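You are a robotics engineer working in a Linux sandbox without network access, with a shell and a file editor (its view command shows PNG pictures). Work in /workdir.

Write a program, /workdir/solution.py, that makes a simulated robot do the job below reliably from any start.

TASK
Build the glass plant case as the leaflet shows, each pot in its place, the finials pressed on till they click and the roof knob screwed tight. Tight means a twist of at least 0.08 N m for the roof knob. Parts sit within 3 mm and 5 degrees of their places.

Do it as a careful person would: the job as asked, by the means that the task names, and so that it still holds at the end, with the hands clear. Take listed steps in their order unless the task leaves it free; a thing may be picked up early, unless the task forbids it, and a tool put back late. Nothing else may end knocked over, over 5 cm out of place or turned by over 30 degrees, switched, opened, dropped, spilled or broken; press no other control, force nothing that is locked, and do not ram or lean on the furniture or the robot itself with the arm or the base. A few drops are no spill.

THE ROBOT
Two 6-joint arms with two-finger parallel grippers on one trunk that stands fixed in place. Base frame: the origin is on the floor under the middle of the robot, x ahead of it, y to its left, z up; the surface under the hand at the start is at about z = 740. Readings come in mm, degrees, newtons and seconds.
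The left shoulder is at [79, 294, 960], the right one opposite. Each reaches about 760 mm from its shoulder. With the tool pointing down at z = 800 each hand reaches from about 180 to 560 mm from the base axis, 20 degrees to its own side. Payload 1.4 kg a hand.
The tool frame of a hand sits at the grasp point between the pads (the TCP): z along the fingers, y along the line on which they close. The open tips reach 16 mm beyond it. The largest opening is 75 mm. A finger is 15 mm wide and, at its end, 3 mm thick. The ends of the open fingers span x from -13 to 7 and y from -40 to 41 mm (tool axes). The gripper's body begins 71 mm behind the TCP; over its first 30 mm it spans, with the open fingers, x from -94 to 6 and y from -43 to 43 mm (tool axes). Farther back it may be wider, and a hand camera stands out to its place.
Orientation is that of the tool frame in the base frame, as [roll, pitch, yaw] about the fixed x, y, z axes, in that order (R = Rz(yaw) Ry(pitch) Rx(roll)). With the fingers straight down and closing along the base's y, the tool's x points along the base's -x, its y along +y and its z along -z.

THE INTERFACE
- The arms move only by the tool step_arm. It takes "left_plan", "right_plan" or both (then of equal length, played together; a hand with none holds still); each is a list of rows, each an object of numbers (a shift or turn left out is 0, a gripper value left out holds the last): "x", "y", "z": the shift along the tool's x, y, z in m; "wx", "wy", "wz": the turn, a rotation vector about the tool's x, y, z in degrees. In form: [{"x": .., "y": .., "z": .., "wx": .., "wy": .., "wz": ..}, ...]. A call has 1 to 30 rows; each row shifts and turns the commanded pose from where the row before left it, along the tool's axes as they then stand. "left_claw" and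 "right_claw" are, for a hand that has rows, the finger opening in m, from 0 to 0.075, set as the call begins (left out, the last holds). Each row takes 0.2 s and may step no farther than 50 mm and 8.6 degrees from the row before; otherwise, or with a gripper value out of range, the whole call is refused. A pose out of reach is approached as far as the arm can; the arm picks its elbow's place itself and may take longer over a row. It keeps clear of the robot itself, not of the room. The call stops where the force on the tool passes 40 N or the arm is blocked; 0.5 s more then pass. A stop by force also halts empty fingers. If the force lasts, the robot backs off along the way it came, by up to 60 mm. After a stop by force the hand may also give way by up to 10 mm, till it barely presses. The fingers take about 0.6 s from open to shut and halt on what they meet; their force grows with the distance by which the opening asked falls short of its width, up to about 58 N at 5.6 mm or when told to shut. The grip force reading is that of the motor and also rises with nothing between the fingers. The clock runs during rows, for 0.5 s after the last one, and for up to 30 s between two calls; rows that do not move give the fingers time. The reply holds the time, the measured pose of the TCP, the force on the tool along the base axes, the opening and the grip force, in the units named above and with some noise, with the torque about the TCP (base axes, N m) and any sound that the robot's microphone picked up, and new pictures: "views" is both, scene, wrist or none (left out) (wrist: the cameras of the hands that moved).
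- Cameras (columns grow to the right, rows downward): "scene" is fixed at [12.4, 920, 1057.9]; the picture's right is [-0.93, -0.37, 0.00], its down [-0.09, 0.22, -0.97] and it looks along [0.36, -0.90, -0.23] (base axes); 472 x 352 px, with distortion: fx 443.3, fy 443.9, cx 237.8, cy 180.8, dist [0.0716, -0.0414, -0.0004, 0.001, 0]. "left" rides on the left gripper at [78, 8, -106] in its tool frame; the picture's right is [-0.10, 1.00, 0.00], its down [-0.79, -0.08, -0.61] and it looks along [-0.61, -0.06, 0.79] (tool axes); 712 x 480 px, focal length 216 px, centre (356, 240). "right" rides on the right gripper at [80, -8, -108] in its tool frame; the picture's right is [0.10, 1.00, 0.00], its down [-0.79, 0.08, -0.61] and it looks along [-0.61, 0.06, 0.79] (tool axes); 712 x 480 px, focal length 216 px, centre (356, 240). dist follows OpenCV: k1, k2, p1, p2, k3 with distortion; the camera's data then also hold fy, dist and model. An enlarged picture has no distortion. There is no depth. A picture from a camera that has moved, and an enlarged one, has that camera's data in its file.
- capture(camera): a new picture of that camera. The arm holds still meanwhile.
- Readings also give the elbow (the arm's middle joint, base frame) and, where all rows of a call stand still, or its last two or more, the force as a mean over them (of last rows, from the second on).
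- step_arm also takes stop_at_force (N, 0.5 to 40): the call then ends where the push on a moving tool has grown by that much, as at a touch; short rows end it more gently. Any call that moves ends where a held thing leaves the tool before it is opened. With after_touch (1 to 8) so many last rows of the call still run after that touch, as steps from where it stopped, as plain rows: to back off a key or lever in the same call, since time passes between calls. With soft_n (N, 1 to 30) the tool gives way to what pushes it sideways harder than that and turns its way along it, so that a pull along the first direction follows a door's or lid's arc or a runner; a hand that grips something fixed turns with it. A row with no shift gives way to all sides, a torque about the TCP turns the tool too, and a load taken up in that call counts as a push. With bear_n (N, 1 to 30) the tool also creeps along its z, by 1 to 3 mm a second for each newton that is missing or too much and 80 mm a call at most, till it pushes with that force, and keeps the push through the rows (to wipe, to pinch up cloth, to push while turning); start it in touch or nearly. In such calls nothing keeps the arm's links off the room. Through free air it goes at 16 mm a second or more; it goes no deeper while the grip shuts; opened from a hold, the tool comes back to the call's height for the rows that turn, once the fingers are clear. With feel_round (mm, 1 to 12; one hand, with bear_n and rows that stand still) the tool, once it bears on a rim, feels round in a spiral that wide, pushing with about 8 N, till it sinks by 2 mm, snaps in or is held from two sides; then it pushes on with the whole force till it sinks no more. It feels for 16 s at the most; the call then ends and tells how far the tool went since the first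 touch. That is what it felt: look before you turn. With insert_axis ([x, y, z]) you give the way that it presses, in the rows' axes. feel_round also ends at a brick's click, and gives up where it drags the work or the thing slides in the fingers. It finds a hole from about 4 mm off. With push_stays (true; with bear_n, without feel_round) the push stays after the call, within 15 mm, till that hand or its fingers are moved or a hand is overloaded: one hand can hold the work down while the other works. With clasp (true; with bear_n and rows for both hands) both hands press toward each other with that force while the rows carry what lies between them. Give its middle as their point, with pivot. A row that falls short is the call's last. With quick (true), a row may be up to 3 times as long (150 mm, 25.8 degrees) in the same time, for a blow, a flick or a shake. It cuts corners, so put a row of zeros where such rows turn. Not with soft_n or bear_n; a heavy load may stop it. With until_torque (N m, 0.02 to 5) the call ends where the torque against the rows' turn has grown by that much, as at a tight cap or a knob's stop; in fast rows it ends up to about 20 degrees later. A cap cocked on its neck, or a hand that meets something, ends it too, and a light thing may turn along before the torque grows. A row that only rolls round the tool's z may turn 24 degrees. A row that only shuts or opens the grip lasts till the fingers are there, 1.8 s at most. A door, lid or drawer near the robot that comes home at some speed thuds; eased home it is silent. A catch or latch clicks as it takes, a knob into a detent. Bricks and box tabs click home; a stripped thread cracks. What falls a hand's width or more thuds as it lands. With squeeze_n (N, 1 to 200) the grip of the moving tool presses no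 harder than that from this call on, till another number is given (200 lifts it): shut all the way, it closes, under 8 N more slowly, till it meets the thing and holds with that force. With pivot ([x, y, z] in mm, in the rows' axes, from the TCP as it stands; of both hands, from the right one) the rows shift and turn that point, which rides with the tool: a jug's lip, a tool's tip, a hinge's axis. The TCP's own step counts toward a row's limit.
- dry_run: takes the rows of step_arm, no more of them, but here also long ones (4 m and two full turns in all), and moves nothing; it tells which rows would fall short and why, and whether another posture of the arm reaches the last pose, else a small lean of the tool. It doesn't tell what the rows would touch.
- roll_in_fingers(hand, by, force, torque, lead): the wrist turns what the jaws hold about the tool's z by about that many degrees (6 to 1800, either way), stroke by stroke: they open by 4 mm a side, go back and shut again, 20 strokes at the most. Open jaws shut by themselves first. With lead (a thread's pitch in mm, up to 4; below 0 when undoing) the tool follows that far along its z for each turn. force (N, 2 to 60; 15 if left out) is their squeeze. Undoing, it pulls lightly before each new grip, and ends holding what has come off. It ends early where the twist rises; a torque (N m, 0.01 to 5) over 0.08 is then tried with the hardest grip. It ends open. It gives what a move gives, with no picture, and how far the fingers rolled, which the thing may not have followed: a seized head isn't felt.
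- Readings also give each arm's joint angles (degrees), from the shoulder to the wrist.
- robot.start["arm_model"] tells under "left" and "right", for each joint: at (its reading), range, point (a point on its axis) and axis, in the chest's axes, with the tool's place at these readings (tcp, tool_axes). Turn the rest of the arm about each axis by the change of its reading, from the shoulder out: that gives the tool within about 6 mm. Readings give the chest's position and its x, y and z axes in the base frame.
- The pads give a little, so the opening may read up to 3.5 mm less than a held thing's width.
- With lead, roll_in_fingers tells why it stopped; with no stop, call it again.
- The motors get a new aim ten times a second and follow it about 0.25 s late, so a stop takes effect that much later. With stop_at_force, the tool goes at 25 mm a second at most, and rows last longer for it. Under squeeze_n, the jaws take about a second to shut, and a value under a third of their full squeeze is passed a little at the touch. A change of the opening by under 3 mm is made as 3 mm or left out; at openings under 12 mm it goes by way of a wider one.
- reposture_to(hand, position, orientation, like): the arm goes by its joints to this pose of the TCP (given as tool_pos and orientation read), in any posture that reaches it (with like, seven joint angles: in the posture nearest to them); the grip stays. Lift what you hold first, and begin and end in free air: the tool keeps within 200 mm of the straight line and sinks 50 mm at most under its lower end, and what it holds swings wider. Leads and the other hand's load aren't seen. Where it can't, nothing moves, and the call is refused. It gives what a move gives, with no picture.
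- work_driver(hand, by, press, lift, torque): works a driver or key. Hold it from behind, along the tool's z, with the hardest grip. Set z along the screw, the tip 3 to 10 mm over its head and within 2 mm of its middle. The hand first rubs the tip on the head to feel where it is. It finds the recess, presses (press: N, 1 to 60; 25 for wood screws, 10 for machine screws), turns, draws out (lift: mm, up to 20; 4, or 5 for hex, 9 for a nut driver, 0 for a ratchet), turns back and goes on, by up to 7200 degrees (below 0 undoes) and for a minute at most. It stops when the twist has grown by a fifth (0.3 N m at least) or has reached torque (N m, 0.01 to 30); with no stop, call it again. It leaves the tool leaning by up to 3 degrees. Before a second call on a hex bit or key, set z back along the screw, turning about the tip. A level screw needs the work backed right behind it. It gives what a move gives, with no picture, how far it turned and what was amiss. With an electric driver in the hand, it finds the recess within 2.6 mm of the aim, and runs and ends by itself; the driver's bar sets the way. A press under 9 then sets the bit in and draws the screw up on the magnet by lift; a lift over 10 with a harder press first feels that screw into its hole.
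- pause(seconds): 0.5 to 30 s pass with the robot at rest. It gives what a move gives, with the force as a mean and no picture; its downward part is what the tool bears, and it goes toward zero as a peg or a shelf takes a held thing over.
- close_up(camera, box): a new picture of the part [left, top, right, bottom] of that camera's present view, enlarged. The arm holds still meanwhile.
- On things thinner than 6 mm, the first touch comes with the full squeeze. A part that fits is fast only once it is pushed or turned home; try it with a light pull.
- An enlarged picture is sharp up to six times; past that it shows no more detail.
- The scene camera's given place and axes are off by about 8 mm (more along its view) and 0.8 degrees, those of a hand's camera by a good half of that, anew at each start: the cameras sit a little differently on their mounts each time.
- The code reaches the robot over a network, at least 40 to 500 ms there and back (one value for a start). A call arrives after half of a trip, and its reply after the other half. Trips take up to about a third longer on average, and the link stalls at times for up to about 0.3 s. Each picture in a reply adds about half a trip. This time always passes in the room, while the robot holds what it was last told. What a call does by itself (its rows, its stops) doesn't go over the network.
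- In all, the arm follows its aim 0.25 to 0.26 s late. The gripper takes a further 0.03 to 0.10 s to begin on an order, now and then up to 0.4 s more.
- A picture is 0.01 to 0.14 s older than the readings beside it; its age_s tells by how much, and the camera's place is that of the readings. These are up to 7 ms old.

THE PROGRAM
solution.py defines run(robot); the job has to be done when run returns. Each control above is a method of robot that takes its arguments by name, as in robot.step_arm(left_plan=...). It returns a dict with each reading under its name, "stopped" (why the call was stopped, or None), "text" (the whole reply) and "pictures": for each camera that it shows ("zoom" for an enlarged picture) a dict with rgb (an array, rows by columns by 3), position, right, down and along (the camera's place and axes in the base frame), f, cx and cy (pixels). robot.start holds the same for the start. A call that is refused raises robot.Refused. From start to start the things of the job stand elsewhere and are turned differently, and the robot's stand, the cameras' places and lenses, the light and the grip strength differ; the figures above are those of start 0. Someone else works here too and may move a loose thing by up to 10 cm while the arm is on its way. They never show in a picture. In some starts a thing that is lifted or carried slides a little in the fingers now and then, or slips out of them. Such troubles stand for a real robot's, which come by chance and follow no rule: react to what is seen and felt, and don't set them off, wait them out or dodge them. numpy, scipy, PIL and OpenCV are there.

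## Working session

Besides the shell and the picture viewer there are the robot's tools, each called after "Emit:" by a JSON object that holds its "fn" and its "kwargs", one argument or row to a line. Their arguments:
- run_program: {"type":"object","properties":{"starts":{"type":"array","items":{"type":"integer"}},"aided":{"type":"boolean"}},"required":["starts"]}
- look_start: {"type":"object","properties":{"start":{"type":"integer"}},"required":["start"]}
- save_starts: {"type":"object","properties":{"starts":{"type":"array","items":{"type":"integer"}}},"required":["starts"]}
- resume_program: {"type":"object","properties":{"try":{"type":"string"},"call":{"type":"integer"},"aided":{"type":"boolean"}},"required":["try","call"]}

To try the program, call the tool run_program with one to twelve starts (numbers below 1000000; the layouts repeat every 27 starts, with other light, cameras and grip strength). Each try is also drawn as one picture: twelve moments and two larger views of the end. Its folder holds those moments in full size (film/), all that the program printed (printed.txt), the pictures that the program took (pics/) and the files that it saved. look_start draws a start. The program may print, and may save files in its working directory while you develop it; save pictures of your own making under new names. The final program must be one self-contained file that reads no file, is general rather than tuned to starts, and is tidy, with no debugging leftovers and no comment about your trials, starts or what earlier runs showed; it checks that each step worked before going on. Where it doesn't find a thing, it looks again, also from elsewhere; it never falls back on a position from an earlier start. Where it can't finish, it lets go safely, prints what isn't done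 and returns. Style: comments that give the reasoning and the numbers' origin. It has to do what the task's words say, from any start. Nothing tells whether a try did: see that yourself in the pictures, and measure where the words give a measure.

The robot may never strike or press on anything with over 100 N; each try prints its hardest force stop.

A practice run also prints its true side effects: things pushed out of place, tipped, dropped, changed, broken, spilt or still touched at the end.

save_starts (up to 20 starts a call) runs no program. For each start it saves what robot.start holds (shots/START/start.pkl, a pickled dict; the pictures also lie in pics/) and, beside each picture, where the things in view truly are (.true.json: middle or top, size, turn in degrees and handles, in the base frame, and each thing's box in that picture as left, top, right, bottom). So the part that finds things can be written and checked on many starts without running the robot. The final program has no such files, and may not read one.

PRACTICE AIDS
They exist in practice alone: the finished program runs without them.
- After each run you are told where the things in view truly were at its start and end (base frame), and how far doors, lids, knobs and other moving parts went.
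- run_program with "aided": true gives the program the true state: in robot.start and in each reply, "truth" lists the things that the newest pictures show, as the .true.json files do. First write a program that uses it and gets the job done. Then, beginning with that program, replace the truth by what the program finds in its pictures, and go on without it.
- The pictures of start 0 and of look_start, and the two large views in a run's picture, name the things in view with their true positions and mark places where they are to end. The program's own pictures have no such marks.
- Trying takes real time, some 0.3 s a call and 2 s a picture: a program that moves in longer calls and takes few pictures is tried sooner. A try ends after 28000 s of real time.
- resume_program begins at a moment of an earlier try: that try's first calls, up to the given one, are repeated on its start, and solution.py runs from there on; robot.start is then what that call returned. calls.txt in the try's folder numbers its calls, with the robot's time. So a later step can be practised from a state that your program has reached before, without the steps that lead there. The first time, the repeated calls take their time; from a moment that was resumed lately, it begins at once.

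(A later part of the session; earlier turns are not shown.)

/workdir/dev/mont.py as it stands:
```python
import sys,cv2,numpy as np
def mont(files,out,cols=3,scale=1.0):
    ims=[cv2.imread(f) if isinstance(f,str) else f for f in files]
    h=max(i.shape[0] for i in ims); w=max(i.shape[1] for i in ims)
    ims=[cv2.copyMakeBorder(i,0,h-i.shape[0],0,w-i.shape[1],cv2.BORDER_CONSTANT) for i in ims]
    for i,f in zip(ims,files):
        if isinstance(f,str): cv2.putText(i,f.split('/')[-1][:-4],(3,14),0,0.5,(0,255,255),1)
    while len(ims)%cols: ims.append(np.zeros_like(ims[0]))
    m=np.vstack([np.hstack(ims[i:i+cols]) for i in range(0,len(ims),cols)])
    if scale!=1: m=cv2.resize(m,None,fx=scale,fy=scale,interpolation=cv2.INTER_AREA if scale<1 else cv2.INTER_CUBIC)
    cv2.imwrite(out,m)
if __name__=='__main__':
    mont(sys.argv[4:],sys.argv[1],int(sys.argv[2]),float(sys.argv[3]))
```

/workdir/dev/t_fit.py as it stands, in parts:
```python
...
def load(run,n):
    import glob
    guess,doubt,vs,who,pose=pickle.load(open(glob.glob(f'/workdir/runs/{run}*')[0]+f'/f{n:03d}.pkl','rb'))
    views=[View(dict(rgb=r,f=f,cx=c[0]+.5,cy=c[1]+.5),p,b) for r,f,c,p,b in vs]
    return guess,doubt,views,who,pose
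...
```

```bash
cd /workdir/dev; cat src/20_kin.py; cat src/70_plan.py
```

```text
# ---------------------------------------------------------------------------------------------
# The arm's kinematics, and the difference between where it is read and where it is
# ---------------------------------------------------------------------------------------------

class Kinematics:
    """Joints 2 to 4 are parallel and the axes of 5 and 6 meet, so the inverse has a closed form."""

    HOME = np.array([0.0, 0.0, 0.0, 0.0, 90.0, 0.0])  # stretched straight up, facing ahead

    def __init__(self, model, chest):
        real = [i for i, axis in enumerate(model["axis"]) if norm(axis) > 0.5]
        self.limits = np.array(model["range"])[real]
        self.zero = np.array(model["at"])[real]
        self.axes = unit(np.array(model["axis"])[real])
        self.points = np.array(model["point"])[real] + chest
        self.tool = shift(*np.add(model["tcp"], chest))
        self.tool[:3, :3] = Rotation.from_matrix(np.array(model["tool_axes"]).T).as_matrix()
        # Restate the model at HOME, where every axis lies along an axis of the base.
        links = self.links(self.HOME)
        self.axes = np.round([link[:3, :3] @ axis for link, axis in zip(links, self.axes)])
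        self.points = np.array([place_of(link, p) for link, p in zip(links, self.points)])
        self.tool = links[-1] @ self.tool
        self.tool[:3, :3] = np.round(self.tool[:3, :3])
        self.zero = self.HOME
        self.base = self.points[0, :2]
        self.points[:, 1] = self.base[1]
        self.points[4:] = (self.points[5, 0], self.base[1], self.points[4, 2])

    def links(self, q):
        """How each link has moved from the model's posture."""
        q = np.asarray(q, float)
        out, T = [], np.eye(4)
        for i, (axis, point) in enumerate(zip(self.axes, self.points)):
            step = turn(axis, q[..., i] - self.zero[i])
            step[..., :3, 3] = point - step[..., :3, :3] @ point
            T = T @ step
            out.append(T)
        return out

    def forward(self, q):
        return self.links(q)[-1] @ self.tool

    def joints_for(self, T):
        """Joint angles for tool poses, elbow up. Out of reach, the elbow's angle falls below
        its straight value, which `slack` then reports."""
        shoulder, elbow, fourth, wrist = self.points[1:5]
        moved = T @ inverse(self.tool)
        centre = place_of(moved, wrist)
        out_x, out_y = centre[..., 0] - self.base[0], centre[..., 1] - self.base[1]
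        heading = np.degrees(np.arctan2(out_y, out_x))
        R = turn(Z_AXIS, -heading) @ moved  # = Ry(pitch) Rx(side) Rz(roll)
        pitch = np.arctan2(R[..., 0, 2], R[..., 2, 2]) % (2 * np.pi)
        side = -np.degrees(np.arcsin(np.clip(R[..., 1, 2], -1, 1)))
        roll = np.degrees(np.arctan2(R[..., 1, 0], R[..., 1, 1]))
        hand_x, _, hand_z = wrist - fourth
        far = (np.hypot(out_x, out_y) + self.base[0] - shoulder[0]
               - hand_x * np.cos(pitch) - hand_z * np.sin(pitch))
        high = centre[..., 2] - shoulder[2] + hand_x * np.sin(pitch) - hand_z * np.cos(pitch)
        upper, lower = elbow - shoulder, fourth - elbow
        a, b = norm(upper), norm(lower)
        cosine = (far ** 2 + high ** 2 - a * a - b * b) / (2 * a * b)
        bend = np.arccos(np.clip(cosine, -1, 1))
        q2 = np.arctan2(far, high) - np.arctan2(b * np.sin(bend), a + b * np.cos(bend))
        q3 = bend - np.arctan2(lower[0], lower[2]) - np.maximum(cosine - 1, 0)
        return np.stack([heading * self.axes[0, 2], np.degrees(q2), np.degrees(q3),
                         np.degrees(pitch - q2 - q3), self.HOME[4] + side * self.axes[4, 0],
                         roll * self.axes[5, 2]], -1)

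    def slack(self, q):
        """Degrees left to the nearest limit. The elbow is straight at 14, where the arm can no
        longer move outwards, so its limit is taken at 24."""
        low = np.maximum(self.limits[:, 0], [-180, -180, 24, -180, -180, -180])
        return np.minimum(q - low, self.limits[:, 1] - q).min(-1)

    def gravity(self, q):
        """Rough torques (N m) on the joints from the arm's weight, with guessed masses (kg).
        Only their pattern matters: the give per N m is fitted."""
        links = self.links(q)
        p, tool = self.points, self.tool
        masses = [(1, 1.4, (p[1] + p[2]) / 2), (2, 1.0, (p[2] + p[3]) / 2), (3, 0.45, p[3]),
                  (4, 0.4, p[4]), (5, 0.7, place_of(tool, (-40, 0, -90)))]
        torques = np.zeros(np.shape(q))
        for j in range(1, 6):
            axis, pivot = links[j][..., :3, :3] @ self.axes[j], place_of(links[j], p[j])
            for link, mass, centre in masses:
                if link >= j:
                    lever = place_of(links[link], centre) - pivot
                    turning = lever[..., 0] * axis[..., 1] - lever[..., 1] * axis[..., 0]
                    torques[..., j] += mass * 9.81e-3 * turning
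        return torques


class ArmModel:
    """True joint angle = reading + offset + give x gravity torque + play on gravity's side.
    The arm's foot and the hand camera's mount are each a little off as well."""

    OFFSET, GIVE, PLAY, FOOT, MOUNT = (slice(i, i + 6) for i in range(0, 30, 6))
    # What is expected before anything is seen: the brief's "2 to 6 degrees" shared among the
    # joints, and its 5 mm and half a degree for the camera.
    SPREAD = np.array([3, 3, 3, 3, 3, 3] + [0.01, 0.06, 0.1, 0.5, 0.6, 0.6]
                      + [0.01, 0.01, 0.01, 0.15, 0.15, 0.01] + [5, 5, 5, 0.8, 0.8, 0.5]
                      + [4, 4, 7, 0.4, 0.4, 0.4])

    def __init__(self, kinematics, mount):
        self.kin = kinematics
        self.given_mount = mount
        self.errors = np.zeros(len(self.SPREAD))

    def mount(self):
        return self.given_mount @ from_vector(self.errors[self.MOUNT])

    def foot(self):
        centre = shift(*self.kin.points[1])
        return centre @ from_vector(self.errors[self.FOOT]) @ inverse(centre)

    def joint_errors(self, q):
        torque, e = self.kin.gravity(q), self.errors
        return e[self.OFFSET] + e[self.GIVE] * torque + e[self.PLAY] * np.tanh(torque / 0.1)

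    def true_pose(self, q):
        return self.foot() @ self.kin.forward(q + self.joint_errors(q))

    def joints_for(self, T):
        """The joint readings at which the tool truly has the pose T."""
        true = self.kin.joints_for(inverse(self.foot()) @ T)
        return true - self.joint_errors(true - self.errors[self.OFFSET])


# ---------------------------------------------------------------------------------------------
# Planning: which hand takes a part in which way, and where the plinth has to stand for that
# ---------------------------------------------------------------------------------------------

LIFT = 26  # a part is lifted straight by this much: the holders' holes are up to 20 mm deep
THREAD = 5.2  # how far the knob sinks as it is screwed on, in about six turns
DETOUR = 0.9  # the cost of putting a part down on the way; an easy hold costs about 0.3


class Seat:
    """A place for a part, on the table or in a `base`.

    entry:  how far above that place the part may first touch what guides it
    aim:    how well it has to be aimed there
    home:   a part that comes to rest lower than this is in; one that rests higher is caught
    guides: the kinds of things in the base that tell best where the place is
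    """

    def __init__(self, local, base=None, entry=0.0, aim=0.8, home=3.5, guides=()):
        self.local, self.base = local, base
        self.entry, self.aim, self.home, self.guides = entry, aim, home, guides

    @property
    def pose(self):
        return self.base.pose @ self.local if self.base else self.local


class Leg:
    """One carry: the arm, its pose in the part's frame, its opening, and the seat with the spin
    about z at which the part arrives there. `choice` is the hold's place in a table of costs."""

    def __init__(self, arm, grip, opening, seat, spin=np.eye(4), choice=None):
        self.arm, self.grip, self.opening = arm, grip, opening
        self.seat, self.spin, self.choice = seat, spin, choice


def raked(thing, frames):
    """Where the middle of a small part ends when the frame that lies round it is moved there."""
    inside = np.clip(place_of(inverse(frames), thing.middle), (-57, -32, 0), (57, 32, 40))
    return (frames[..., :3, :3] @ inside[..., None])[..., 0] + frames[..., :3, 3]


class Planner(Survey):
    def __init__(self, robot):
        super().__init__(robot)
        plinth = self.plinth
        self.kept_clear = []  # solids over the ways of the plinth and the rack
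        self.coming = np.zeros((0, PLANES, 4))  # the room that the finished case will take
        self.rack_home = None  # where the rack stood before it was pulled
        self.rng = np.random.default_rng(0)
        self.sockets = [Seat(shift(x, y, 7), plinth, 17, home=6) for x, y in SOCKETS]
        # A pane has to pass the posts' pins, which end 131 mm above the plinth's top.
        groove = functools.partial(Seat, base=plinth, entry=131, home=5, guides=(PLINTH, POST))
        self.grooves = {LONG_PANE: [groove(shift(0, y, 24)) for y in (55, -55)],
                        SHORT_PANE: [groove(flat_pose(x, 0, 24, 90)) for x in (80, -80)]}
        self.pins = [Seat(shift(x, y, 144), plinth, 11, home=6, guides=(FRAME, POST)) for x, y in SOCKETS]
        self.seats = {GRID: Seat(shift(z=6), plinth, 18, 1.1),
                      FRAME: Seat(shift(z=134), plinth, 21, 1.0, guides=(POST,)),
                      ROOF: Seat(shift(z=137), plinth, 29, 1.1, 3, (FRAME,)),
                      KNOB: Seat(shift(z=199.5 + THREAD), plinth, 3, 0.6, 1.3, (FRAME, FINIAL))}
        slots = [Seat(pane.local, self.rack, 20, home=6) for pane in self.panes]
        holes = [Seat(post.local, self.stand, 17, home=6) for post in self.posts]
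        self.holes = {POST: holes + self.sockets, SHORT_PANE: slots[:2], LONG_PANE: slots[2:]}

    def ease(self, kind, poses, rise, solids=None):
        """Costs [pose, arm, spin, grip] of holding a thing at these poses: for joints near their
        limits, a leaning hand and, if solids are given, little room and a blocked view."""
        poses = np.reshape(poses, (-1, 4, 4))
        upright = lean_of(poses[0]) < 45
        spins = kind.spins if upright else kind.spins[:1]
        usable = kind.level | (not upright)
        tools = poses[:, None, None] @ spins[:, None] @ kind.grips[usable]
        path = np.array([tools, tools @ shift(z=-kind.back), raised(tools, rise)])
        costs = np.full((len(poses), 2, len(spins), len(usable)), np.inf)
        for index, arm in enumerate(self.arms):
            q = arm.joints_for(path)
            slack = arm.kin.slack(q).min(0)
            cost = np.where(slack > 1.5, np.exp(-np.abs(slack) / 7), np.inf) + ((180 - lean_of(tools)) / 90) ** 2
            for opening in np.unique(kind.openings) if solids is not None else ():
                some = np.isfinite(cost) & (kind.openings[usable] == opening)
                if some.any():
                    room = self.clearance(arm, q[:, some], opening, solids).reshape(3, -1).min(0)
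                    cost[some] += np.where(room > -1, 0.9 * np.exp(-np.abs(room + 1) / 4), np.inf)
                    eyes = place_of(path[1][some], arm.model.given_mount[:3, 3])
                    cost[some] += np.mean([hidden(solids, point, eyes, -1)
                                           for point in apply(poses[0], thinned(kind.shape.hull, 7))], 0)
            costs[:, index][..., usable] = cost
        costs[..., kind.exact:] += 0.15
        return costs + 0.6 * kind.askew

    def takeable(self, thing, solids):
        return np.isfinite(self.ease(thing.kind, thing.pose, LIFT, solids)).any()

    def loose(self):
        """The parts that lie on the table by themselves."""
        return [thing for thing in self.things
                if len(thing.kind.grips) and not (thing.base or thing.lost or thing is self.plinth)]

    def is_free(self, seat):
        return all(norm(thing.pose[:3, 3] - seat.pose[:3, 3]) > 5 for thing in self.things)

    def ground(self, without=()):
        """The things on the table as plain boxes."""
        return [thing.shape.bounds @ inverse(thing.pose) for thing in self.things
                if not (thing in without or thing.base or thing.lost)]

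    def spots(self, thing):
        """Free seats where a part may be put down and taken anew. Room that is kept clear is only
        used if there is no other."""
        holes = [seat for seat in self.holes.get(thing.kind, ()) if self.is_free(seat)]
        if thing.kind in self.holes and (thing.kind is not POST or thing.base in (self.stand, self.plinth)):
            return holes
        x, y, yaw = self.rng.uniform((200, -560, 0), (680, 600, 360), (16000, 3)).T
        yaw[::2] = 90 * np.round(yaw[::2] / 90)  # a large part fits best along the table's edge
        stances = np.array([thing.kind.stances[0], thing.stance(thing.pose)])
        poses = flat_pose(x, y, TABLE, yaw) @ stances[self.rng.integers(0, 2, len(x))]
        poses = poses[norm(poses[:, :2, 3] - thing.pose[:2, 3], axis=1) > 15]
        for avoided in (self.ground([thing]), self.kept_clear):
            free = poses
            for point in (thing.shape.middle, *self.rng.permutation(thing.shape.filling)):
                points = place_of(free, point) * [1, 1, 0] + [0, 0, TABLE + 5]
                free = free[(depth_outside(np.array(avoided), points) > 12) & (self.on_mat(points) > 3)]
            poses = free if len(free) > 2 or avoided is not self.kept_clear else poses
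        return holes + [Seat(pose, aim=4, home=6) for pose in poses[:200]]

    def plan(self, thing, seat, detour=DETOUR, failed=(), held=None):
        """The next leg towards the seat: straight there, or to a spot where it can be taken in a
        better way or by the other hand. Without a seat, just to any free spot. The legs that have
        `failed` blur the costs, so that they are not tried over and over. `held` is the leg under way."""
        kind, now = thing.kind, self.solids([thing])
        later = now if seat else np.concatenate([now, self.coming])

        def costs_at(seat, solids=now):
            costs = self.ease(kind, seat.pose, max(seat.entry + 12, LIFT), solids)[0]
            if seat is self.seats[KNOB]:  # the hand has to go on turning from there
                costs = costs + 0.15 * sum(np.isinf(np.roll(costs, spins, 1)) for spins in range(1, 11))
            if seat.base:
                costs[..., kind.exact:] = np.inf
            for leg in filter(None, failed):
                costs[leg.choice[0], :, leg.choice[2]] += 0.6 if leg.seat is seat else 0.15
            return costs + self.rng.uniform(0, 0.15 * len(failed), costs.shape)

        if held:
            here = np.full((2, kind.fold, len(kind.grips)), np.inf)
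            here[held.choice] = 0
        else:
            here = costs_at(Seat(thing.pose))
        start, best = here.min(1), (np.inf,)
        if seat:
            there = costs_at(seat)
            end = there.min(1)
            best = ((start + end).min(), seat, there)

        def by_way_of(costs):
            hold = costs.min(-2)
            onward = (hold + end).min((-2, -1)) if seat else hold.min((-2, -1))
            # Where no single stop will do, one that gets the part into easy reach is a step ahead,
            # the more so if it can be stood upright from there.
            ahead = (hold + np.where(kind.level & (lean_of(kind.grips) > 120), 4, 6)).min((-2, -1))
            return (start + hold).min((-2, -1)) + np.minimum(onward, ahead) + detour

        if not seat or best[0] > start.min() + end.min() + detour:
            spots = self.spots(thing)
            rough = [by_way_of(self.ease(kind, spot.pose, LIFT)[0]) for spot in spots]
            for count, index in enumerate(np.argsort(rough)[:60]):
                costs = costs_at(spots[index], later)
                best = min(best, (by_way_of(costs), spots[index], costs), key=lambda way: way[0])
                if count >= 8 and best[0] < 5:
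                    break
        if not np.isfinite(best[0]):
            raise Trouble("no hand can carry the %s" % thing.name)
        _, seat, there = best
        arm, grip = np.unravel_index((start + there.min(1)).argmin(), start.shape)
        first, last = here[arm, :, grip].argmin(), there[arm, :, grip].argmin()
        return Leg(self.arms[arm], kind.spins[first] @ kind.grips[grip], kind.openings[grip], seat,
                   kind.spins[last] @ inverse(kind.spins[first]), (arm, first, grip))

    def hardest(self, kind, seats):
        """Of the free seats the one that is hardest to reach: it goes first, while there is room."""
        seats = [seat for seat in seats if self.is_free(seat)]
        costs = self.ease(kind, [seat.pose for seat in seats], seats[0].entry + 12)
        arm = self.ease(kind, [thing.pose for thing in self.things if thing.kind is kind and thing.base is not self.plinth],
                        LIFT).min((0, 2, 3)).argmin()
        return seats[costs[:, arm, :, :kind.exact].min((1, 2)).argmax()]

    def turnable(self, arm, tools, knob):
        q = arm.joints_for(tools)
        return (arm.kin.slack(q) > 2) & (self.clearance(arm, q, 40, self.solids([knob])) > 1)

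    def stroke(self, knob):
        """The arm and the tool poses for the longest clockwise turn of the knob. The fingers are
        44 mm off the wrist's axis, so turning takes reach, of which a leaning hand has more. They
        hold deep, since the knob will sink."""
        ways = []
        for arm, lean in itertools.product(self.arms, (0, 15, 30)):
            grip = pinches((0, 0, 18 - THREAD), 7, (lean,))[0] @ shift(x=3)
            tools = knob.pose @ turn(Z_AXIS, -np.arange(0, 540, 6)) @ grip
            fine = self.turnable(arm, tools, knob) & self.turnable(arm, tools @ shift(z=-KNOB.back), knob)
            for first in np.flatnonzero(fine[:60]):
                count = np.logical_and.accumulate(fine[first:first + 26]).sum()
                ways.append((6 * count - 2 * lean, arm, tools[first:first + count]))
        if not ways:
            raise Trouble("no hand can turn the knob")
        return max(ways, key=lambda way: way[0])[1:]

    def slide_leg(self, thing, handle, goal, solids):
        """The cost and the leg for sliding a thing to a goal by a handle that is part of it."""
        kind, poses = handle.kind, between(thing.pose, goal, np.linspace(0, 1, 3)) @ inverse(thing.pose) @ handle.pose
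        costs = sum(self.ease(kind, pose, 0, solids)[0] for pose in poses)
        arm, spin, grip = np.unravel_index(costs.argmin(), costs.shape)
        return costs.min(), Leg(self.arms[arm], kind.spins[spin] @ kind.grips[grip], kind.openings[grip], Seat(goal))

    def rake_way(self, thing, solids):
        """How the frame may serve to draw in a small part that lies out of reach: the seat at
        which it is laid round the part and the one to which it is pulled, or None."""
        base = min((arm.kin.base for arm in self.arms), key=lambda base: norm(thing.middle[:2] - base))
        yaw, x, y, aside, pull = combinations(range(0, 180, 15), (-43, 0, 43), (-21, 0, 21), range(-30, 31, 15), (60, 90))
        far = flat_pose(*thing.middle[:2], TABLE, yaw) @ shift(-x, -y)
        way = turn(Z_AXIS, bearing(base - thing.middle[:2]) + aside)[:, :3, 0] * pull[:, None]
        near = shift(*way.T) @ far
        drawn = norm(raked(thing, near)[:, :2] - base, axis=1)
        fits = drawn < 660
        for part in np.linspace(0, 1.2, 7):
            points = apply(shift(*part * way[fits].T) @ far[fits], rectangle(92, 67, 5, 8)[:, :3])
            fits[fits] = depth_outside(solids[1:], points).min(1, initial=99) > 9
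        for index in np.flatnonzero(fits)[np.argsort(norm(far[fits, :2, 3] - base, axis=1))[:10]]:
            frame = Thing("frame", FRAME, far[index])
            if self.slide_leg(frame, frame, near[index], solids)[0] < 4:
                return Seat(far[index], entry=2 * (thing.middle[2] - TABLE), aim=3, home=6), near[index]
        return None

    def rack_site(self):
        """Where the rack has to stand for the farthest pane in it, and to free the pots behind it;
        with the last pane it goes back. The wrist lies in the plane of a pane that the hand grips,
        so no lean of the hand helps with one that is out of reach."""
        now, family = self.rack.pose, self.family(self.rack)
        home = now if self.rack_home is None else self.rack_home
        pane = max(family[1:], key=lambda pane: pane.local[1, 3])
        pulls = np.arange(0, 200, 8)
        # A pull may end 14 mm short, since the pane rocks in its slot and the arm gives.
        sites, ends = (np.concatenate([[now], home @ shift(y=-ways)]) for ways in (pulls, np.maximum(pulls - 14, 0)))
        groove = self.hardest(pane.kind, self.grooves[pane.kind])
        there = np.minimum(self.ease(pane.kind, groove.pose, groove.entry + 12).min(2), 2)
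        costs = (np.maximum(self.ease(pane.kind, ends @ pane.local, LIFT).min(2), 0.22) + there).min((1, 2))
        costs += gap(home, sites)[0] / (500 if family[2:] else 60) + 0.2 * (np.arange(len(sites)) > 0)
        rack = np.concatenate([thing.shape.solids @ inverse(thing.pose) for thing in family]) @ now
        behind = [pot for pot in self.loose() if pot.kind is POT and place_of(inverse(home), pot.middle)[1] > 50]
        for index in np.argsort(costs):
            if all(self.takeable(pot, np.concatenate([self.FIXED, rack @ inverse(ends[index])])) for pot in behind):
                return sites[index]
        return sites[costs.argmin()]

    def swept(self, thing, goal):
        return list(thing.shape.bounds @ inverse(between(thing.pose, goal, np.linspace(0, 1, 8))))

    def in_the_way(self, thing, goal, room=10):
        solids = np.array(self.swept(thing, goal))
        others = [other for other in self.things if not (other is thing or other.base or other.lost)]
        return [other for other in others
                if depth_outside(solids, apply(other.pose, other.shape.filling) * [1, 1, 0] + [0, 0, TABLE + 5]).min() < room]

    def site_costs(self, sites):
        """How hard the building is with the plinth at each of these poses."""
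        total = np.zeros(len(sites))
        jobs = [(POST, self.sockets), *self.grooves.items(), (FINIAL, self.pins)]
        for kind, seats in jobs + [(kind, [self.seats[kind]]) for kind in (FRAME, ROOF, KNOB)]:
            # Panes can't be handed over, and posts only by way of a socket.
            holder = {POST: self.stand, LONG_PANE: self.rack, SHORT_PANE: self.rack}.get(kind)
            extra = np.zeros(2)
            if holder:
                extra[np.argmax([norm(holder.middle[:2] - arm.kin.base) for arm in self.arms])] = 1 if kind is POST else 9
            for seat in seats:
                costs = self.ease(kind.sparse, sites @ seat.local, seat.entry + 12).min((2, 3))
                # A seat that is only just in reach may turn out not to be.
                total += np.minimum((costs + 3 * np.maximum(costs - 0.4, 0) + extra).min(1), 9)
        return total

    def best_site(self, stuck):
        """Where the plinth should stand, and the leg that drags it there (None if it does).
        Things in the way can be put aside, except those that are `stuck`."""
        plinth, now = self.plinth, self.plinth.pose
        x, y, spin = combinations(range(280, 470, 20), range(-60, 260, 24), range(-36, 37, 12))
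        sites = flat_pose(x, y, TABLE, yaw_of(now) + spin)
        holders = self.swept(self.rack, self.rack_site())
        holders += [thing.shape.bounds @ inverse(thing.pose) for thing in (self.stand, self.easel)]
        points = apply(sites, plinth.shape.filling[plinth.shape.filling[:, 2] < 5] + (0, 0, 5))
        room, inside = depth_outside(np.array(holders), points).min(1), self.on_mat(points).min(1)

        # Pulled by a wall, the plinth swings round like a trailer; its weight bears about 100 mm
        # from its middle. A hold will do if that swing is about the wanted one.
        holds = (PLINTH.spins[:, None] @ PLINTH.grips).reshape(-1, 4, 4)
        held = place_of(holds, (0, 0, 7))
        lever, way = held @ now[:3, :3].T, apply(sites, held) - apply(now, held)
        before, length = wrapped(bearing(lever) - bearing(way)), norm(lever[:, :2], axis=1)
        decay = np.exp(-norm(way, axis=2) * length / (length ** 2 + 100 ** 2))
        swing = 2 * np.degrees(np.arctan(np.tan(np.radians(before) / 2) * decay)) - before
        awkward = ((swing - spin[:, None]) / 8) ** 2 + (before / 110) ** 4

        keep = (room > 12) & (inside > -22) & (awkward.min(1) < 1.5)  # the table has a rim beyond the mat
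        keep &= (gap(now, sites)[0] > 18) | (spin != 0)  # a drag is not more exact than that
        sites, awkward = sites[keep], awkward[keep]
        costs = (self.site_costs(sites) + gap(now, sites)[0] / 250 + np.exp(-room[keep] / 20)
                 + np.maximum(-inside[keep], 0) / 30)
        best = (self.site_costs(now[None])[0] - 0.7, None)
        here = self.ease(PLINTH, now, 0, self.solids([plinth]))[0].reshape(2, -1)
        for index in np.argsort(costs)[:40]:
            site = sites[index]
            others = self.in_the_way(plinth, site)
            cost = costs[index] + sum(np.inf if other in stuck else 0.3 + other.shape.radius / 100
                                      for other in others)
            if cost < best[0]:
                there = self.ease(PLINTH, site, 0, self.solids([plinth] + others))[0].reshape(2, -1)
                hold = here + there + awkward[index]
                arm, grip = np.unravel_index(hold.argmin(), hold.shape)
                leg = Leg(self.arms[arm], holds[grip], PLINTH.openings[0], Seat(site))
                best = min(best, (cost + hold.min() / 2, leg), key=lambda way: way[0])
        return best[1]
```

```bash
cd /workdir; sed -n 20,45p runs/056_start56/trace.txt | cut -c1-200; echo; sed -n 150,170p runs/053_start56/trace.txt | cut -c1-200; echo; sed -n 160,172p runs/053_start40/trace.txt | cut -c1-200
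```

```text
[301 16s]       mv 4 at [509.72 425.73 840.93] lag [7.74 0.66 0.9 ] rot 2.1 F [ 5.   1.  -1.4] w 2.5 Tz 0.03
[302 17s]       mv 3 at [508.72 425.61 841.15] lag [12.2   1.04  1.55] rot 3.2 F [ 3.8  1.5 -1.3] w 2.5 Tz 0.1
[303 18s]       mv 3 at [508.03 426.09 840.97] lag [16.27  1.93  1.87] rot 4.3 F [ 4.8  1.6 -0.2] w 2.5 Tz 0.06
[304 19s]       mv 3 at [506.87 425.8  842.24] lag [19.4   2.34  3.45] rot 4.7 F [3.9 0.6 3.3] w 2.5 Tz 0.07
[305 21s]       mv 3 at [500.1  422.42 842.93] lag [16.09 -0.52  5.48] rot 4.3 F [2.7 1.  5. ] w 2.5 Tz 0.16
[306 21s]       mv 2 at [500.32 422.42 842.04] lag [14.98 -2.44  6.64] rot 4.0 F [3.1 1.7 8. ] w 2.5 Tz 0.1
[307 23s]       mv 3 at [499.06 424.29 837.85] lag [13.06 -1.69 11.4 ] rot 4.1 F [ 1.   2.8 14.9] w 2.5 Tz 0.09
[307 23s]   lowered h 21.9 lag 11.4 F [ 1.   2.8 14.9]
[308 24s]       mv 2 at [499.06 424.19 837.85] lag [13.11 -1.77 11.37] rot 4.1 F [ 1.8  4.  14.6] w 2.5 Tz 0.12
[309 25s]    fit#6 pane(lifted) sh 0.79 n 110 su 1.6 d [ 0.73  1.56 -6.86  0.77 -0.47  0.23] sd [0.93 0.18 1.48 0.19 0.57 0.19]
[310 26s]       mv 3 at [498.97 423.7  839.45] lag [13.07 -2.25  7.09] rot 4.0 F [-2.3  1.4  5.8] w 2.5 Tz 0.1
[311 29s]   ! step_arm None ['left hand out of reach, approached as far as the arm can: row 8 (row 8: joint 4 at its end (1 is at the shoulder); short by 9.0 mm and 1.0 degrees)']
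[311 29s]       mv 11 at [494.76 264.17 984.03] lag [ 5.03 54.91 -0.8 ] rot 2.4 F [ 2.7  0.  -0.2] w 2.5 Tz 0.03
[312 30s]    fit#7 pane(held) sh 0.88 n 154 su 0.6 d [-0.11  0.45 -0.14  0.24  0.04 -0.33] sd [0.66 0.11 0.89 0.09 0.34 0.13]
[312 30s]    fit#8 plinth sh 0.73 n 603 su 2.0 d [ 1.66  0.18  1.58 -0.12  0.24 -0.05] sd [0.12 0.12 0.27 0.09 0.07 0.06]
[312 30s]    fit#9 plinth sh 0.74 n 592 su 0.7 d [ 1.6   0.14  1.56 -0.17  0.29 -0.02] sd [0.12 0.13 0.28 0.1  0.08 0.06]
[312 30s]    fit#10 plinth sh 0.74 n 594 su 0.3 d [ 1.6   0.16  1.62 -0.17  0.31 -0.03] sd [0.12 0.13 0.28 0.1  0.08 0.06]
[312 30s]    rel seat [ 54.78  -5.12 140.92]
[313 31s]       mv 2 at [495.97 263.35 985.4 ] lag [ 4.11 53.89 -0.89] rot 2.6 F [-2.6  0.2 -3.2] w 2.5 Tz 0.04
[314 32s]    fit#11 pane(held) sh 0.83 n 147 su 0.5 d [-0.08  0.08 -0.42  0.11 -0.01 -0.12] sd [0.64 0.11 0.9  0.08 0.33 0.13]
[314 32s]    fit#12 plinth sh 0.76 n 593 su 1.3 d [ 1.19 -0.25  0.39 -0.13  0.18  0.02] sd [0.12 0.13 0.27 0.08 0.07 0.05]
[314 32s]    rel seat [ 53.96  -7.19 143.04]
[315 33s]       mv 2 at [495.97 263.35 985.4 ] lag [ 4.61 54.17 -0.16] rot 2.7 F [-2.3  0.3 -2.6] w 2.5 Tz -0.01
[316 34s]    fit#13 pane(held) sh 0.82 n 145 su 0.3 d [ 0.    0.12 -0.4   0.14 -0.   -0.03] sd [0.66 0.11 0.91 0.08 0.34 0.13]
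[316 34s]    fit#14 plinth sh 0.76 n 596 su 1.4 d [ 1.22 -0.29  0.4  -0.15  0.17  0.05] sd [0.12 0.13 0.27 0.08 0.07 0.05]
[316 34s]    rel seat [ 54.03  -7.22 142.64]

[304 447s]     judge pane rack 0.59 [455.56 387.67 741.38] [0.33 0.33 0.33]
[304 447s]     judge pane rack 0.74 [450.75 404.66 741.16] [0.33 0.33 0.33]
[304 447s]     judge pane rack 0.47 [452.85 397.23 741.28] [0.33 0.33 0.33]
[304 447s]  leg pane left from [502. 423. 819.] lean 19 to [490. 207. 838.] lean 19 plinth
[306 449s]   look [451. 405. 752.]
[306 449s]     judge pane rack 0.79 [450.53 404.49 740.27] [0.33 0.33 0.33]
[308 450s]    fit#65 pane sh 0.85 n 204 su 2.1 d [ 0.12 -1.59 -1.07 -1.21  4.49 -0.16] sd [1.17 0.19 0.72 0.09 0.33 0.05]
[315 457s]    fit#66 pane(lifted) sh 0.83 n 143 su 2.1 d [ 1.18 -1.54 -0.64  0.13 -0.81  0.26] sd [0.72 0.13 1.06 0.12 0.43 0.16]
[316 460s]   ! step_arm None ['left hand out of reach, approached as far as the arm can: row 7 (row 7: joint 4 at its end (1 is at the shoulder); short by 10.0 mm and 1.0 degrees)']
[317 460s]    fit#67 pane(held) sh 0.59 n 99 su 2.4 d [-0.13  2.9   0.18  2.05  0.57  0.32] sd [1.02 0.12 0.95 0.09 0.6  0.13]
[317 461s]    fit#68 pane(held) sh 0.74 n 125 su 2.0 d [ 0.09  5.14  1.33  7.16 -0.98  0.73] sd [1.02 0.12 1.14 0.12 0.61 0.16]
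[317 461s]    fit#69 pane(held) sh 0.75 n 126 su 0.9 d [ 0.14  5.24  0.91  7.33 -1.03  0.74] sd [1.05 0.12 1.18 0.12 0.63 0.16]
[317 461s]    fit#70 plinth sh 0.15 n 73 su 2.2 d [-0.56 -5.36  3.99 -0.72  0.23 -0.15] sd [0.99 0.56 1.04 0.22 0.19 0.15]
[317 461s]    fit#71 plinth sh 0.17 n 63 su 1.9 d [ 6.2  -8.65  1.33 -1.05 -1.24 -2.86] sd [2.54 1.35 2.74 0.45 0.45 0.22]
[317 461s]    fit#72 plinth sh 0.18 n 68 su 1.1 d [ 6.72 -1.13  9.97 -0.26 -0.58 -2.38] sd [2.77 0.92 2.91 0.37 0.58 0.26]
[317 461s]   TROUBLE the plinth is not where it was expected
[318 464s]   ! step_arm None ['left hand out of reach, approached as far as the arm can: row 4 (row 4: joint 4 at its end (1 is at the shoulder); short by 10.0 mm and 2.0 degrees)']
[319 464s]   look [435. 203. 752.]
[321 470s]   look [435. 203. 750.]
[321 470s]     judge plinth 0.31 [435.56 205.68 741.94] [0.33 0.33 0.33]
[323 475s]   look [436. 206. 754.]

[413 640s]    fit#64 pane sh 0.85 n 175 su 0.8 d [ 0.34 -0.53  0.41 -0.12 -1.83  0.13] sd [1.46 0.18 0.71 0.08 0.45 0.07]
[422 653s]   look [603. 297. 752.]
[422 653s]     judge pane rack 0.99 [602.19 300.12 739.66] [0.33 0.33 0.33]
[422 654s]  leg pane left from [548. 304. 819.] lean 23 to [311.  89. 838.] lean 23 plinth
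[424 655s]   look [602. 300. 752.]
[424 655s]     judge pane rack 1.00 [602.64 300.69 739.79] [0.33 0.33 0.33]
[426 658s]    fit#65 pane sh 0.94 n 189 su 1.0 d [-1.   -1.73  0.11  0.01  1.48 -0.21] sd [1.48 0.15 0.73 0.09 0.64 0.07]
[429 660s]   ! step_arm None ['left hand out of reach, approached as far as the arm can: row 1 (row 1: joint 4 at its end (1 is at the shoulder); short by 4.0 mm and 0.0 degrees)']
[435 666s]    fit#66 pane(lifted) sh 0.91 n 139 su 0.1 d [-0.    0.11 -1.17  0.03 -0.04 -0.05] sd [0.34 0.08 1.05 0.07 0.47 0.1 ]
[438 672s]    fit#67 pane(held) sh 0.90 n 207 su 0.7 d [ 0.01  0.09 -0.65 -0.24  0.01 -0.02] sd [0.24 0.04 0.68 0.04 0.31 0.05]
[438 672s]    fit#68 plinth sh 0.88 n 441 su 1.2 d [ 0.32 -0.99  0.75 -0.11  0.22  0.06] sd [0.07 0.12 0.16 0.04 0.04 0.04]
[456 703s]   lowered h -1.3 lag -1.3 F [-2.1  2.4 11.1]
[459 708s]    fit#69 pane sh 0.92 n 67 su 0.6 d [ 0.17 -0.   -0.05 -0.04  0.08  0.41] sd [1.23 0.86 0.91 0.46 0.62 0.18]
```

```bash
cd /workdir; python3 - <<'E'
import pickle,glob,numpy as np
np.set_printoptions(precision=1,suppress=True,linewidth=200)
for f in ['runs/053_start56/tr0317.pkl']+sorted(glob.glob('runs/05[23]_start*/ck24.pkl'))+['runs/049_start29/ck24.pkl']:
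    st=pickle.load(open(f,'rb'))
    print(f,[a[2] for a in st['arms'] if not a[4]])
st=pickle.load(open('runs/053_start56/ck00.pkl','rb'))
print(st['start']['arm_model']['left'])
E
ls runs/053_start56 | grep -v "^f\|^ck\|^tr0"; ls runs/053_start56/pics | sed -n 1,5p; head -c 600 runs/053_start56/calls.txt
```

```text
runs/053_start56/tr0317.pkl [array([  -0.3,   39.2,   47.3,   85.2,   80.9, -101.8])]
runs/052_start44/ck24.pkl [array([40.6, 21.6, 72.5, 70.7, 88.4, -8.1])]
runs/052_start47/ck24.pkl [array([ 42.9,  22.4,  71.6,  82. ,  73.6, -90.6])]
runs/053_start40/ck24.pkl [array([32.7, 20.1, 74.6, 69.2, 89.1,  3.1])]
runs/053_start50/ck24.pkl [array([ 41.6,  36. ,  51.6,  83.9, 101.7,  49.5])]
runs/053_start51/ck24.pkl [array([ 44.7,  21.2,  74.6,  81.4, 102.8,  67.2])]
runs/053_start52/ck24.pkl [array([19.4, 21.2, 74.8, 80.3, 89.9, 56.9])]
runs/053_start72/ck24.pkl [array([ 35.1,  17.6,  80. ,  63.6,  86.7, -10. ])]
runs/049_start29/ck24.pkl [array([15.7, 20.1, 75. , 70.1, 91. , -0.7])]
{'at': [-45.97, 23.41, 0.0, 80.56, 75.67, 90.48, -45.87], 'range': [[-148.0, 173.0], [-88.0, 118.0], [0.0, 0.0], [2.0, 175.0], [-88.0, 88.0], [2.0, 178.0], [-118.0, 118.0]], 'point': [[60.0, 300.0, -40.9], [73.9, 314.4, 0.0], [73.9, 314.4, 0.0], [146.8, 389.8, 242.3], [322.2, 571.1, 241.4], [349.9, 599.8, 167.6], [322.4, 571.8, 132.1]], 'axis': [[0.0, 0.0, -1.0], [-0.7189, 0.6951, 0.0], [0.0, 0.0, 0.0], [-0.7189, 0.6951, 0.0], [-0.7189, 0.6951, 0.0], [0.6951, 0.7189, 0.0063], [0.0017, -0.0104, 0.9999]], 'slides': [False, False, False, False, False, False, False], 'tcp': [278.2, 573.1, 1.1], 'tool_axes': [[-1.0, -0.0018, 0.0017], [-0.0018, 0.9999, 0.0104], [-0.0017, 0.0104, -0.9999]]}
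calls.txt
pics
printed.txt
solution.py
trace.txt
000_left.json
000_left.png
000_right.json
000_right.png
000_scene.json
1 1.0 s step_arm
2 1.1 s close_up
3 2.4 s step_arm
4 2.4 s close_up
5 6.2 s step_arm
6 9.8 s step_arm
7 9.8 s close_up
8 14.4 s step_arm
9 14.5 s close_up
10 20.5 s step_arm
11 20.6 s close_up
12 26.4 s step_arm
13 26.4 s close_up
14 32.2 s step_arm
15 32.3 s close_up
16 38.1 s step_arm
17 38.1 s close_up
18 39.7 s step_arm
19 39.7 s close_up
20 41.1 s step_arm
21 41.1 s close_up
22 43.8 s step_arm
23 47.6 s step_arm
24 47.7 s close_up
25 53.5 s step_arm
26 53.5 s close_up
27 60.0 s step_arm
28 60.0 s close_up
29 66.1 s step_arm
30 66.2 s close_up
31 69.4 s step_arm
32 69.4 s close_up
33 72.1 
```

```bash
cd /workdir; sed -n 250,262p runs/052_start44/trace.txt | cut -c1-200; tail -3 runs/052_start44/trace.txt | cut -c1-200; grep -h "out of reach" runs/*/trace.txt | sed 's/.*(row [0-9]*: //; s/; short.*//' | sort | uniq -c
```

```text
[606 757s]    fit#104 frame sh 0.74 n 364 su 1.1 d [ 1.12  0.6   0.83  0.17  0.07 -0.16] sd [0.14 0.1  0.1  0.09 0.08 0.11]
[614 765s]   lowered h -0.1 lag 3.6 F [-1.3 -2.5  8.1]
[616 767s]    fit#105 knob(held) sh 0.74 n 119 su 0.3 d [ 0.08  0.01  0.03 -0.11 -0.21  0.01] sd [0.12 0.37 0.08 0.81 0.38 0.59]
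[616 767s]    fit#106 frame sh 0.64 n 316 su 1.9 d [ 1.53  2.41 -0.33 -0.01 -0.03 -0.48] sd [0.14 0.11 0.1  0.09 0.08 0.12]
[616 767s]    fit#107 frame sh 0.64 n 313 su 0.7 d [ 1.49  2.57 -0.33 -0.1  -0.09 -0.61] sd [0.15 0.11 0.1  0.1  0.09 0.13]
[616 767s]    fit#108 frame sh 0.64 n 316 su 0.3 d [ 1.53  2.57 -0.33 -0.1  -0.07 -0.6 ] sd [0.15 0.11 0.1  0.1  0.09 0.13]
[616 767s]   first turn from [ 51.74  16.19  90.93  57.67 128.78  65.05]
[617 778s]   first turn done, joints [ 28.49  29.12  73.08  82.1   48.57 -97.94] F [-1.1  0.3  2.6] Tz 0.05
[619 781s]   ! step_arm None ['left hand out of reach, approached as far as the arm can: row 5 (row 5: joint 4 at its end (1 is at the shoulder); short by 6.0 mm and 0.0 degrees)']
[621 784s]    fit#109 knob sh 0.84 n 91 su 1.4 d [ 2.92 -0.06  0.44  0.18  0.09 -0.11] sd [0.08 0.26 0.22 0.33 0.28 1.11]
[665 957s]   ! step_arm stopped in row 11 (left hand): the torque grew by the amount asked; the commanded pose is now the measured one ['stopped in row 11 (left hand): the torque grew by the amount as
[668 963s] STEP 24 end
[621 784s]    fit#109 knob sh 0.84 n 91 su 1.4 d [ 2.92 -0.06  0.44  0.18  0.09 -0.11] sd [0.08 0.26 0.22 0.33 0.28 1.11]
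[665 957s]   ! step_arm stopped in row 11 (left hand): the torque grew by the amount asked; the commanded pose is now the measured one ['stopped in row 11 (left hand): the torque grew by the amount as
[668 963s] STEP 24 end
     20 joint 4 at its end (1 is at the shoulder)
```

```bash
cd /workdir; grep -v "  mv \|judge" runs/056_start56/trace.txt | sed -n 22,75p | cut -c1-150
```

```text
[316 34s]    fit#14 plinth sh 0.76 n 596 su 1.4 d [ 1.22 -0.29  0.4  -0.15  0.17  0.05] sd [0.12 0.13 0.27 0.08 0.07 0.05]
[316 34s]    rel seat [ 54.03  -7.22 142.64]
[335 58s]   lowered h -4.0 lag 2.6 F [1.8 0.3 5.9]
[338 65s]    fit#15 pane sh 0.68 n 114 su 1.8 d [ 1.21  0.43 -0.74  0.21  0.62 -0.53] sd [1.18 0.32 0.9  0.19 0.59 0.12]
[338 65s]    fit#16 pane sh 0.71 n 99 su 1.1 d [ 1.14  1.18 -2.62  1.16  0.54 -0.56] sd [3.43 0.62 2.21 0.42 1.67 0.26]
[338 65s]    fit#17 pane sh 0.79 n 101 su 2.1 d [-3.23  1.01 -7.82  7.71  2.38 -1.58] sd [7.38 1.71 2.95 0.98 2.03 0.25]
[338 65s]   TROUBLE the pane does not sit in its place
[338 65s]  leg pane left from [491. 198. 830.] lean 23 to [490. 207. 838.] lean 30 plinth
[340 68s]   look [435. 203. 752.]
[342 70s]    fit#18 pane sh 0.78 n 100 su 1.5 d [-3.38  0.65  0.14 -0.19  0.01 -0.25] sd [1.94 0.85 1.38 0.48 0.66 0.14]
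[352 77s]    fit#19 pane(lifted) sh 0.56 n 67 su 1.6 d [ 0.53 -3.26  3.55 -2.04 -0.39 -0.12] sd [1.84 0.14 1.15 0.19 0.99 0.22]
[352 77s]    fit#20 pane(lifted) sh 0.84 n 108 su 1.1 d [-1.12 -1.22  0.84 -0.34  0.21 -0.1 ] sd [0.65 0.15 0.36 0.25 0.19 0.13]
[352 77s]    fit#21 pane(lifted) sh 0.48 n 87 su 1.1 d [-2.65 -1.03  2.56 -0.55  1.06  0.02] sd [0.91 0.28 0.56 0.71 0.29 0.16]
[355 82s]    fit#22 pane(held) sh 0.48 n 110 su 1.8 d [-0.26  0.03  0.22 -0.82 -0.24 -0.02] sd [0.84 0.07 0.64 0.08 0.34 0.07]
[355 82s]    fit#23 pane(held) sh 0.50 n 107 su 1.7 d [ 0.29  0.56 -0.7  -0.39  1.09 -0.97] sd [1.79 0.07 1.02 0.08 0.73 0.07]
[355 82s]    fit#24 pane(held) sh 0.71 n 140 su 2.2 d [ -1.5   -9.48  14.86 -11.79   1.95  -1.58] sd [1.73 0.05 1.21 0.05 0.89 0.06]
[355 83s]    fit#25 plinth sh 0.72 n 407 su 1.4 d [ 0.24 -1.16  0.06 -0.32  0.18  0.4 ] sd [0.31 0.15 0.26 0.07 0.14 0.14]
[355 83s]    rel seat [ -9.21   6.43 159.6 ]
[357 85s]    fit#26 pane(held) sh 0.65 n 95 su 0.6 d [ 0.02  0.41  0.49  0.08 -0.1  -0.11] sd [1.17 0.15 0.92 0.06 0.56 0.11]
[357 85s]    fit#27 pane(held) sh 0.64 n 94 su 0.6 d [ 0.1   0.93  1.71 -0.11 -0.11 -0.09] sd [1.62 0.16 1.39 0.07 0.86 0.12]
[357 85s]    fit#28 pane(held) sh 0.63 n 94 su 1.3 d [ 0.35 -0.78 10.62 -3.34 -0.09  0.05] sd [1.09 0.17 1.26 0.06 0.65 0.12]
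[357 86s]    fit#29 plinth sh 0.71 n 293 su 1.1 d [-0.06 -1.15  0.83 -0.18  0.26 -0.  ] sd [0.37 0.17 0.4  0.13 0.17 0.15]
[357 86s]    rel seat [ -0.42   4.58 143.97]
[367 98s]   lowered h 79.3 lag 15.4 F [-2.3 -7.  23.3]
[370 102s]    fit#30 pane(held) sh 0.50 n 76 su 1.8 d [-0.13 -1.17 -0.72 -1.15  0.39  0.69] sd [1.14 0.17 0.99 0.07 0.55 0.13]
[370 102s]    fit#31 pane(held) sh 0.55 n 86 su 1.4 d [-0.02 -3.97 -3.67 -2.4   0.37  0.86] sd [1.61 0.17 1.83 0.08 0.9  0.14]
[370 102s]    fit#32 pane(held) sh 0.55 n 88 su 0.8 d [ 0.22 -9.47  0.84 -5.51  0.28  0.9 ] sd [1.8  0.19 2.3  0.09 1.06 0.15]
[370 103s]    fit#33 plinth sh 0.74 n 313 su 1.3 d [ 0.45 -1.09  0.66  0.04  0.2  -0.03] sd [0.34 0.17 0.39 0.12 0.13 0.14]
[370 103s]    rel seat [ -0.54   5.24 142.04]
[381 115s]   lowered h 77.6 lag 14.1 F [-1.  -5.4 21.4]
[384 119s]    fit#34 pane(held) sh 0.54 n 82 su 1.0 d [ 0.08 -0.42 -0.5  -0.86  0.05  0.26] sd [1.18 0.16 1.02 0.08 0.56 0.12]
[384 119s]    fit#35 pane(held) sh 0.69 n 57 su 1.7 d [-2.32  3.92 -1.48  0.91  0.85 -1.02] sd [1.68 0.37 2.24 0.12 1.09 0.2 ]
[384 119s]    fit#36 plinth sh 0.74 n 311 su 1.3 d [ 0.32 -0.17  1.02 -0.05  0.27  0.04] sd [0.28 0.17 0.36 0.11 0.11 0.11]
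[384 119s]    rel seat [  3.87   7.6  142.29]
[386 121s]    fit#37 pane(held) sh 0.67 n 59 su 0.5 d [-0.21 -0.56 -0.03 -0.58  0.09 -0.07] sd [0.98 0.28 1.04 0.1  0.52 0.16]
[386 121s]    fit#38 plinth sh 0.75 n 280 su 1.1 d [ 0.03  0.24  0.99 -0.02  0.25  0.15] sd [0.35 0.18 0.44 0.13 0.16 0.15]
[386 121s]    rel seat [ -1.2    4.15 144.51]
[394 129s]   lowered h 96.4 lag 7.3 F [ 1.6 -3.9  9.2]
[397 133s]    fit#39 pane(held) sh 0.68 n 63 su 1.0 d [-0.11 -1.63 -0.47 -1.4   0.05  0.  ] sd [0.92 0.25 1.   0.08 0.49 0.15]
[397 133s]    fit#40 plinth sh 0.76 n 294 su 1.2 d [ 0.73 -0.17  1.3   0.04  0.1   0.11] sd [0.34 0.17 0.41 0.13 0.13 0.14]
[397 133s]    rel seat [ -1.95   5.21 141.5 ]
[408 144s]   lowered h 74.5 lag 10.7 F [-1.  -5.  17.1]
[411 148s]    fit#41 pane(held) sh 0.68 n 60 su 1.3 d [ 0.06  1.71  0.52  1.76 -0.04 -0.03] sd [1.   0.28 1.01 0.09 0.53 0.16]
[411 149s]    fit#42 plinth sh 0.77 n 290 su 1.3 d [ 0.33 -0.01  0.81  0.06  0.26  0.01] sd [0.32 0.17 0.41 0.12 0.12 0.12]
[411 149s]    rel seat [  1.49   4.52 145.15]
[422 159s]   lowered h 97.1 lag 7.6 F [ 1.9 -3.3  9.5]
[425 162s]    fit#43 pane(held) sh 0.68 n 63 su 1.3 d [-0.06 -1.87 -0.68 -1.81  0.03  0.01] sd [0.92 0.25 1.01 0.09 0.49 0.14]
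[425 163s]    fit#44 plinth sh 0.77 n 295 su 1.2 d [ 0.55 -1.07  1.29 -0.05  0.15  0.09] sd [0.32 0.17 0.4  0.12 0.12 0.14]
[425 163s]    rel seat [ -1.61   5.2  141.72]
[435 173s]   lowered h 88.8 lag 12.1 F [-0.6 -4.7 15.2]
[436 175s]   TROUBLE the pane does not go in
[438 178s]   look [436. 204. 752.]
[438 178s]  leg pane left from [424. 237. 973.] lean 15 to [490. 207. 838.] lean 30 plinth
[440 180s]    fit#45 pane(held) sh 0.70 n 64 su 0.3 d [ 0.02  0.2  -0.17  0.3  -0.01 -0.01] sd [0.93 0.25 1.   0.08 0.5  0.15]
```

```bash
cd /workdir/dev; python3 mont.py /tmp/m.png 2 0.9 ../runs/056_start56/f015.jpg ../runs/056_start56/f017.jpg ../runs/056_start56/f019.jpg ../runs/056_start56/f020.jpg; grep -h "lowered" ../runs/05[23]_start*/trace.txt ../runs/049*/trace.txt | awk '{print $5}' | sort -n | head -20 | tr '\n' ' '
```

```text
-3.9 -2.8 -2.6 -2.5 -2.4 -2.2 -2.2 -2.2 -2.1 -2.1 -2.1 -2.1 -2.1 -2.1 -2.0 -1.8 -1.8 -1.8 -1.8 -1.8 
```

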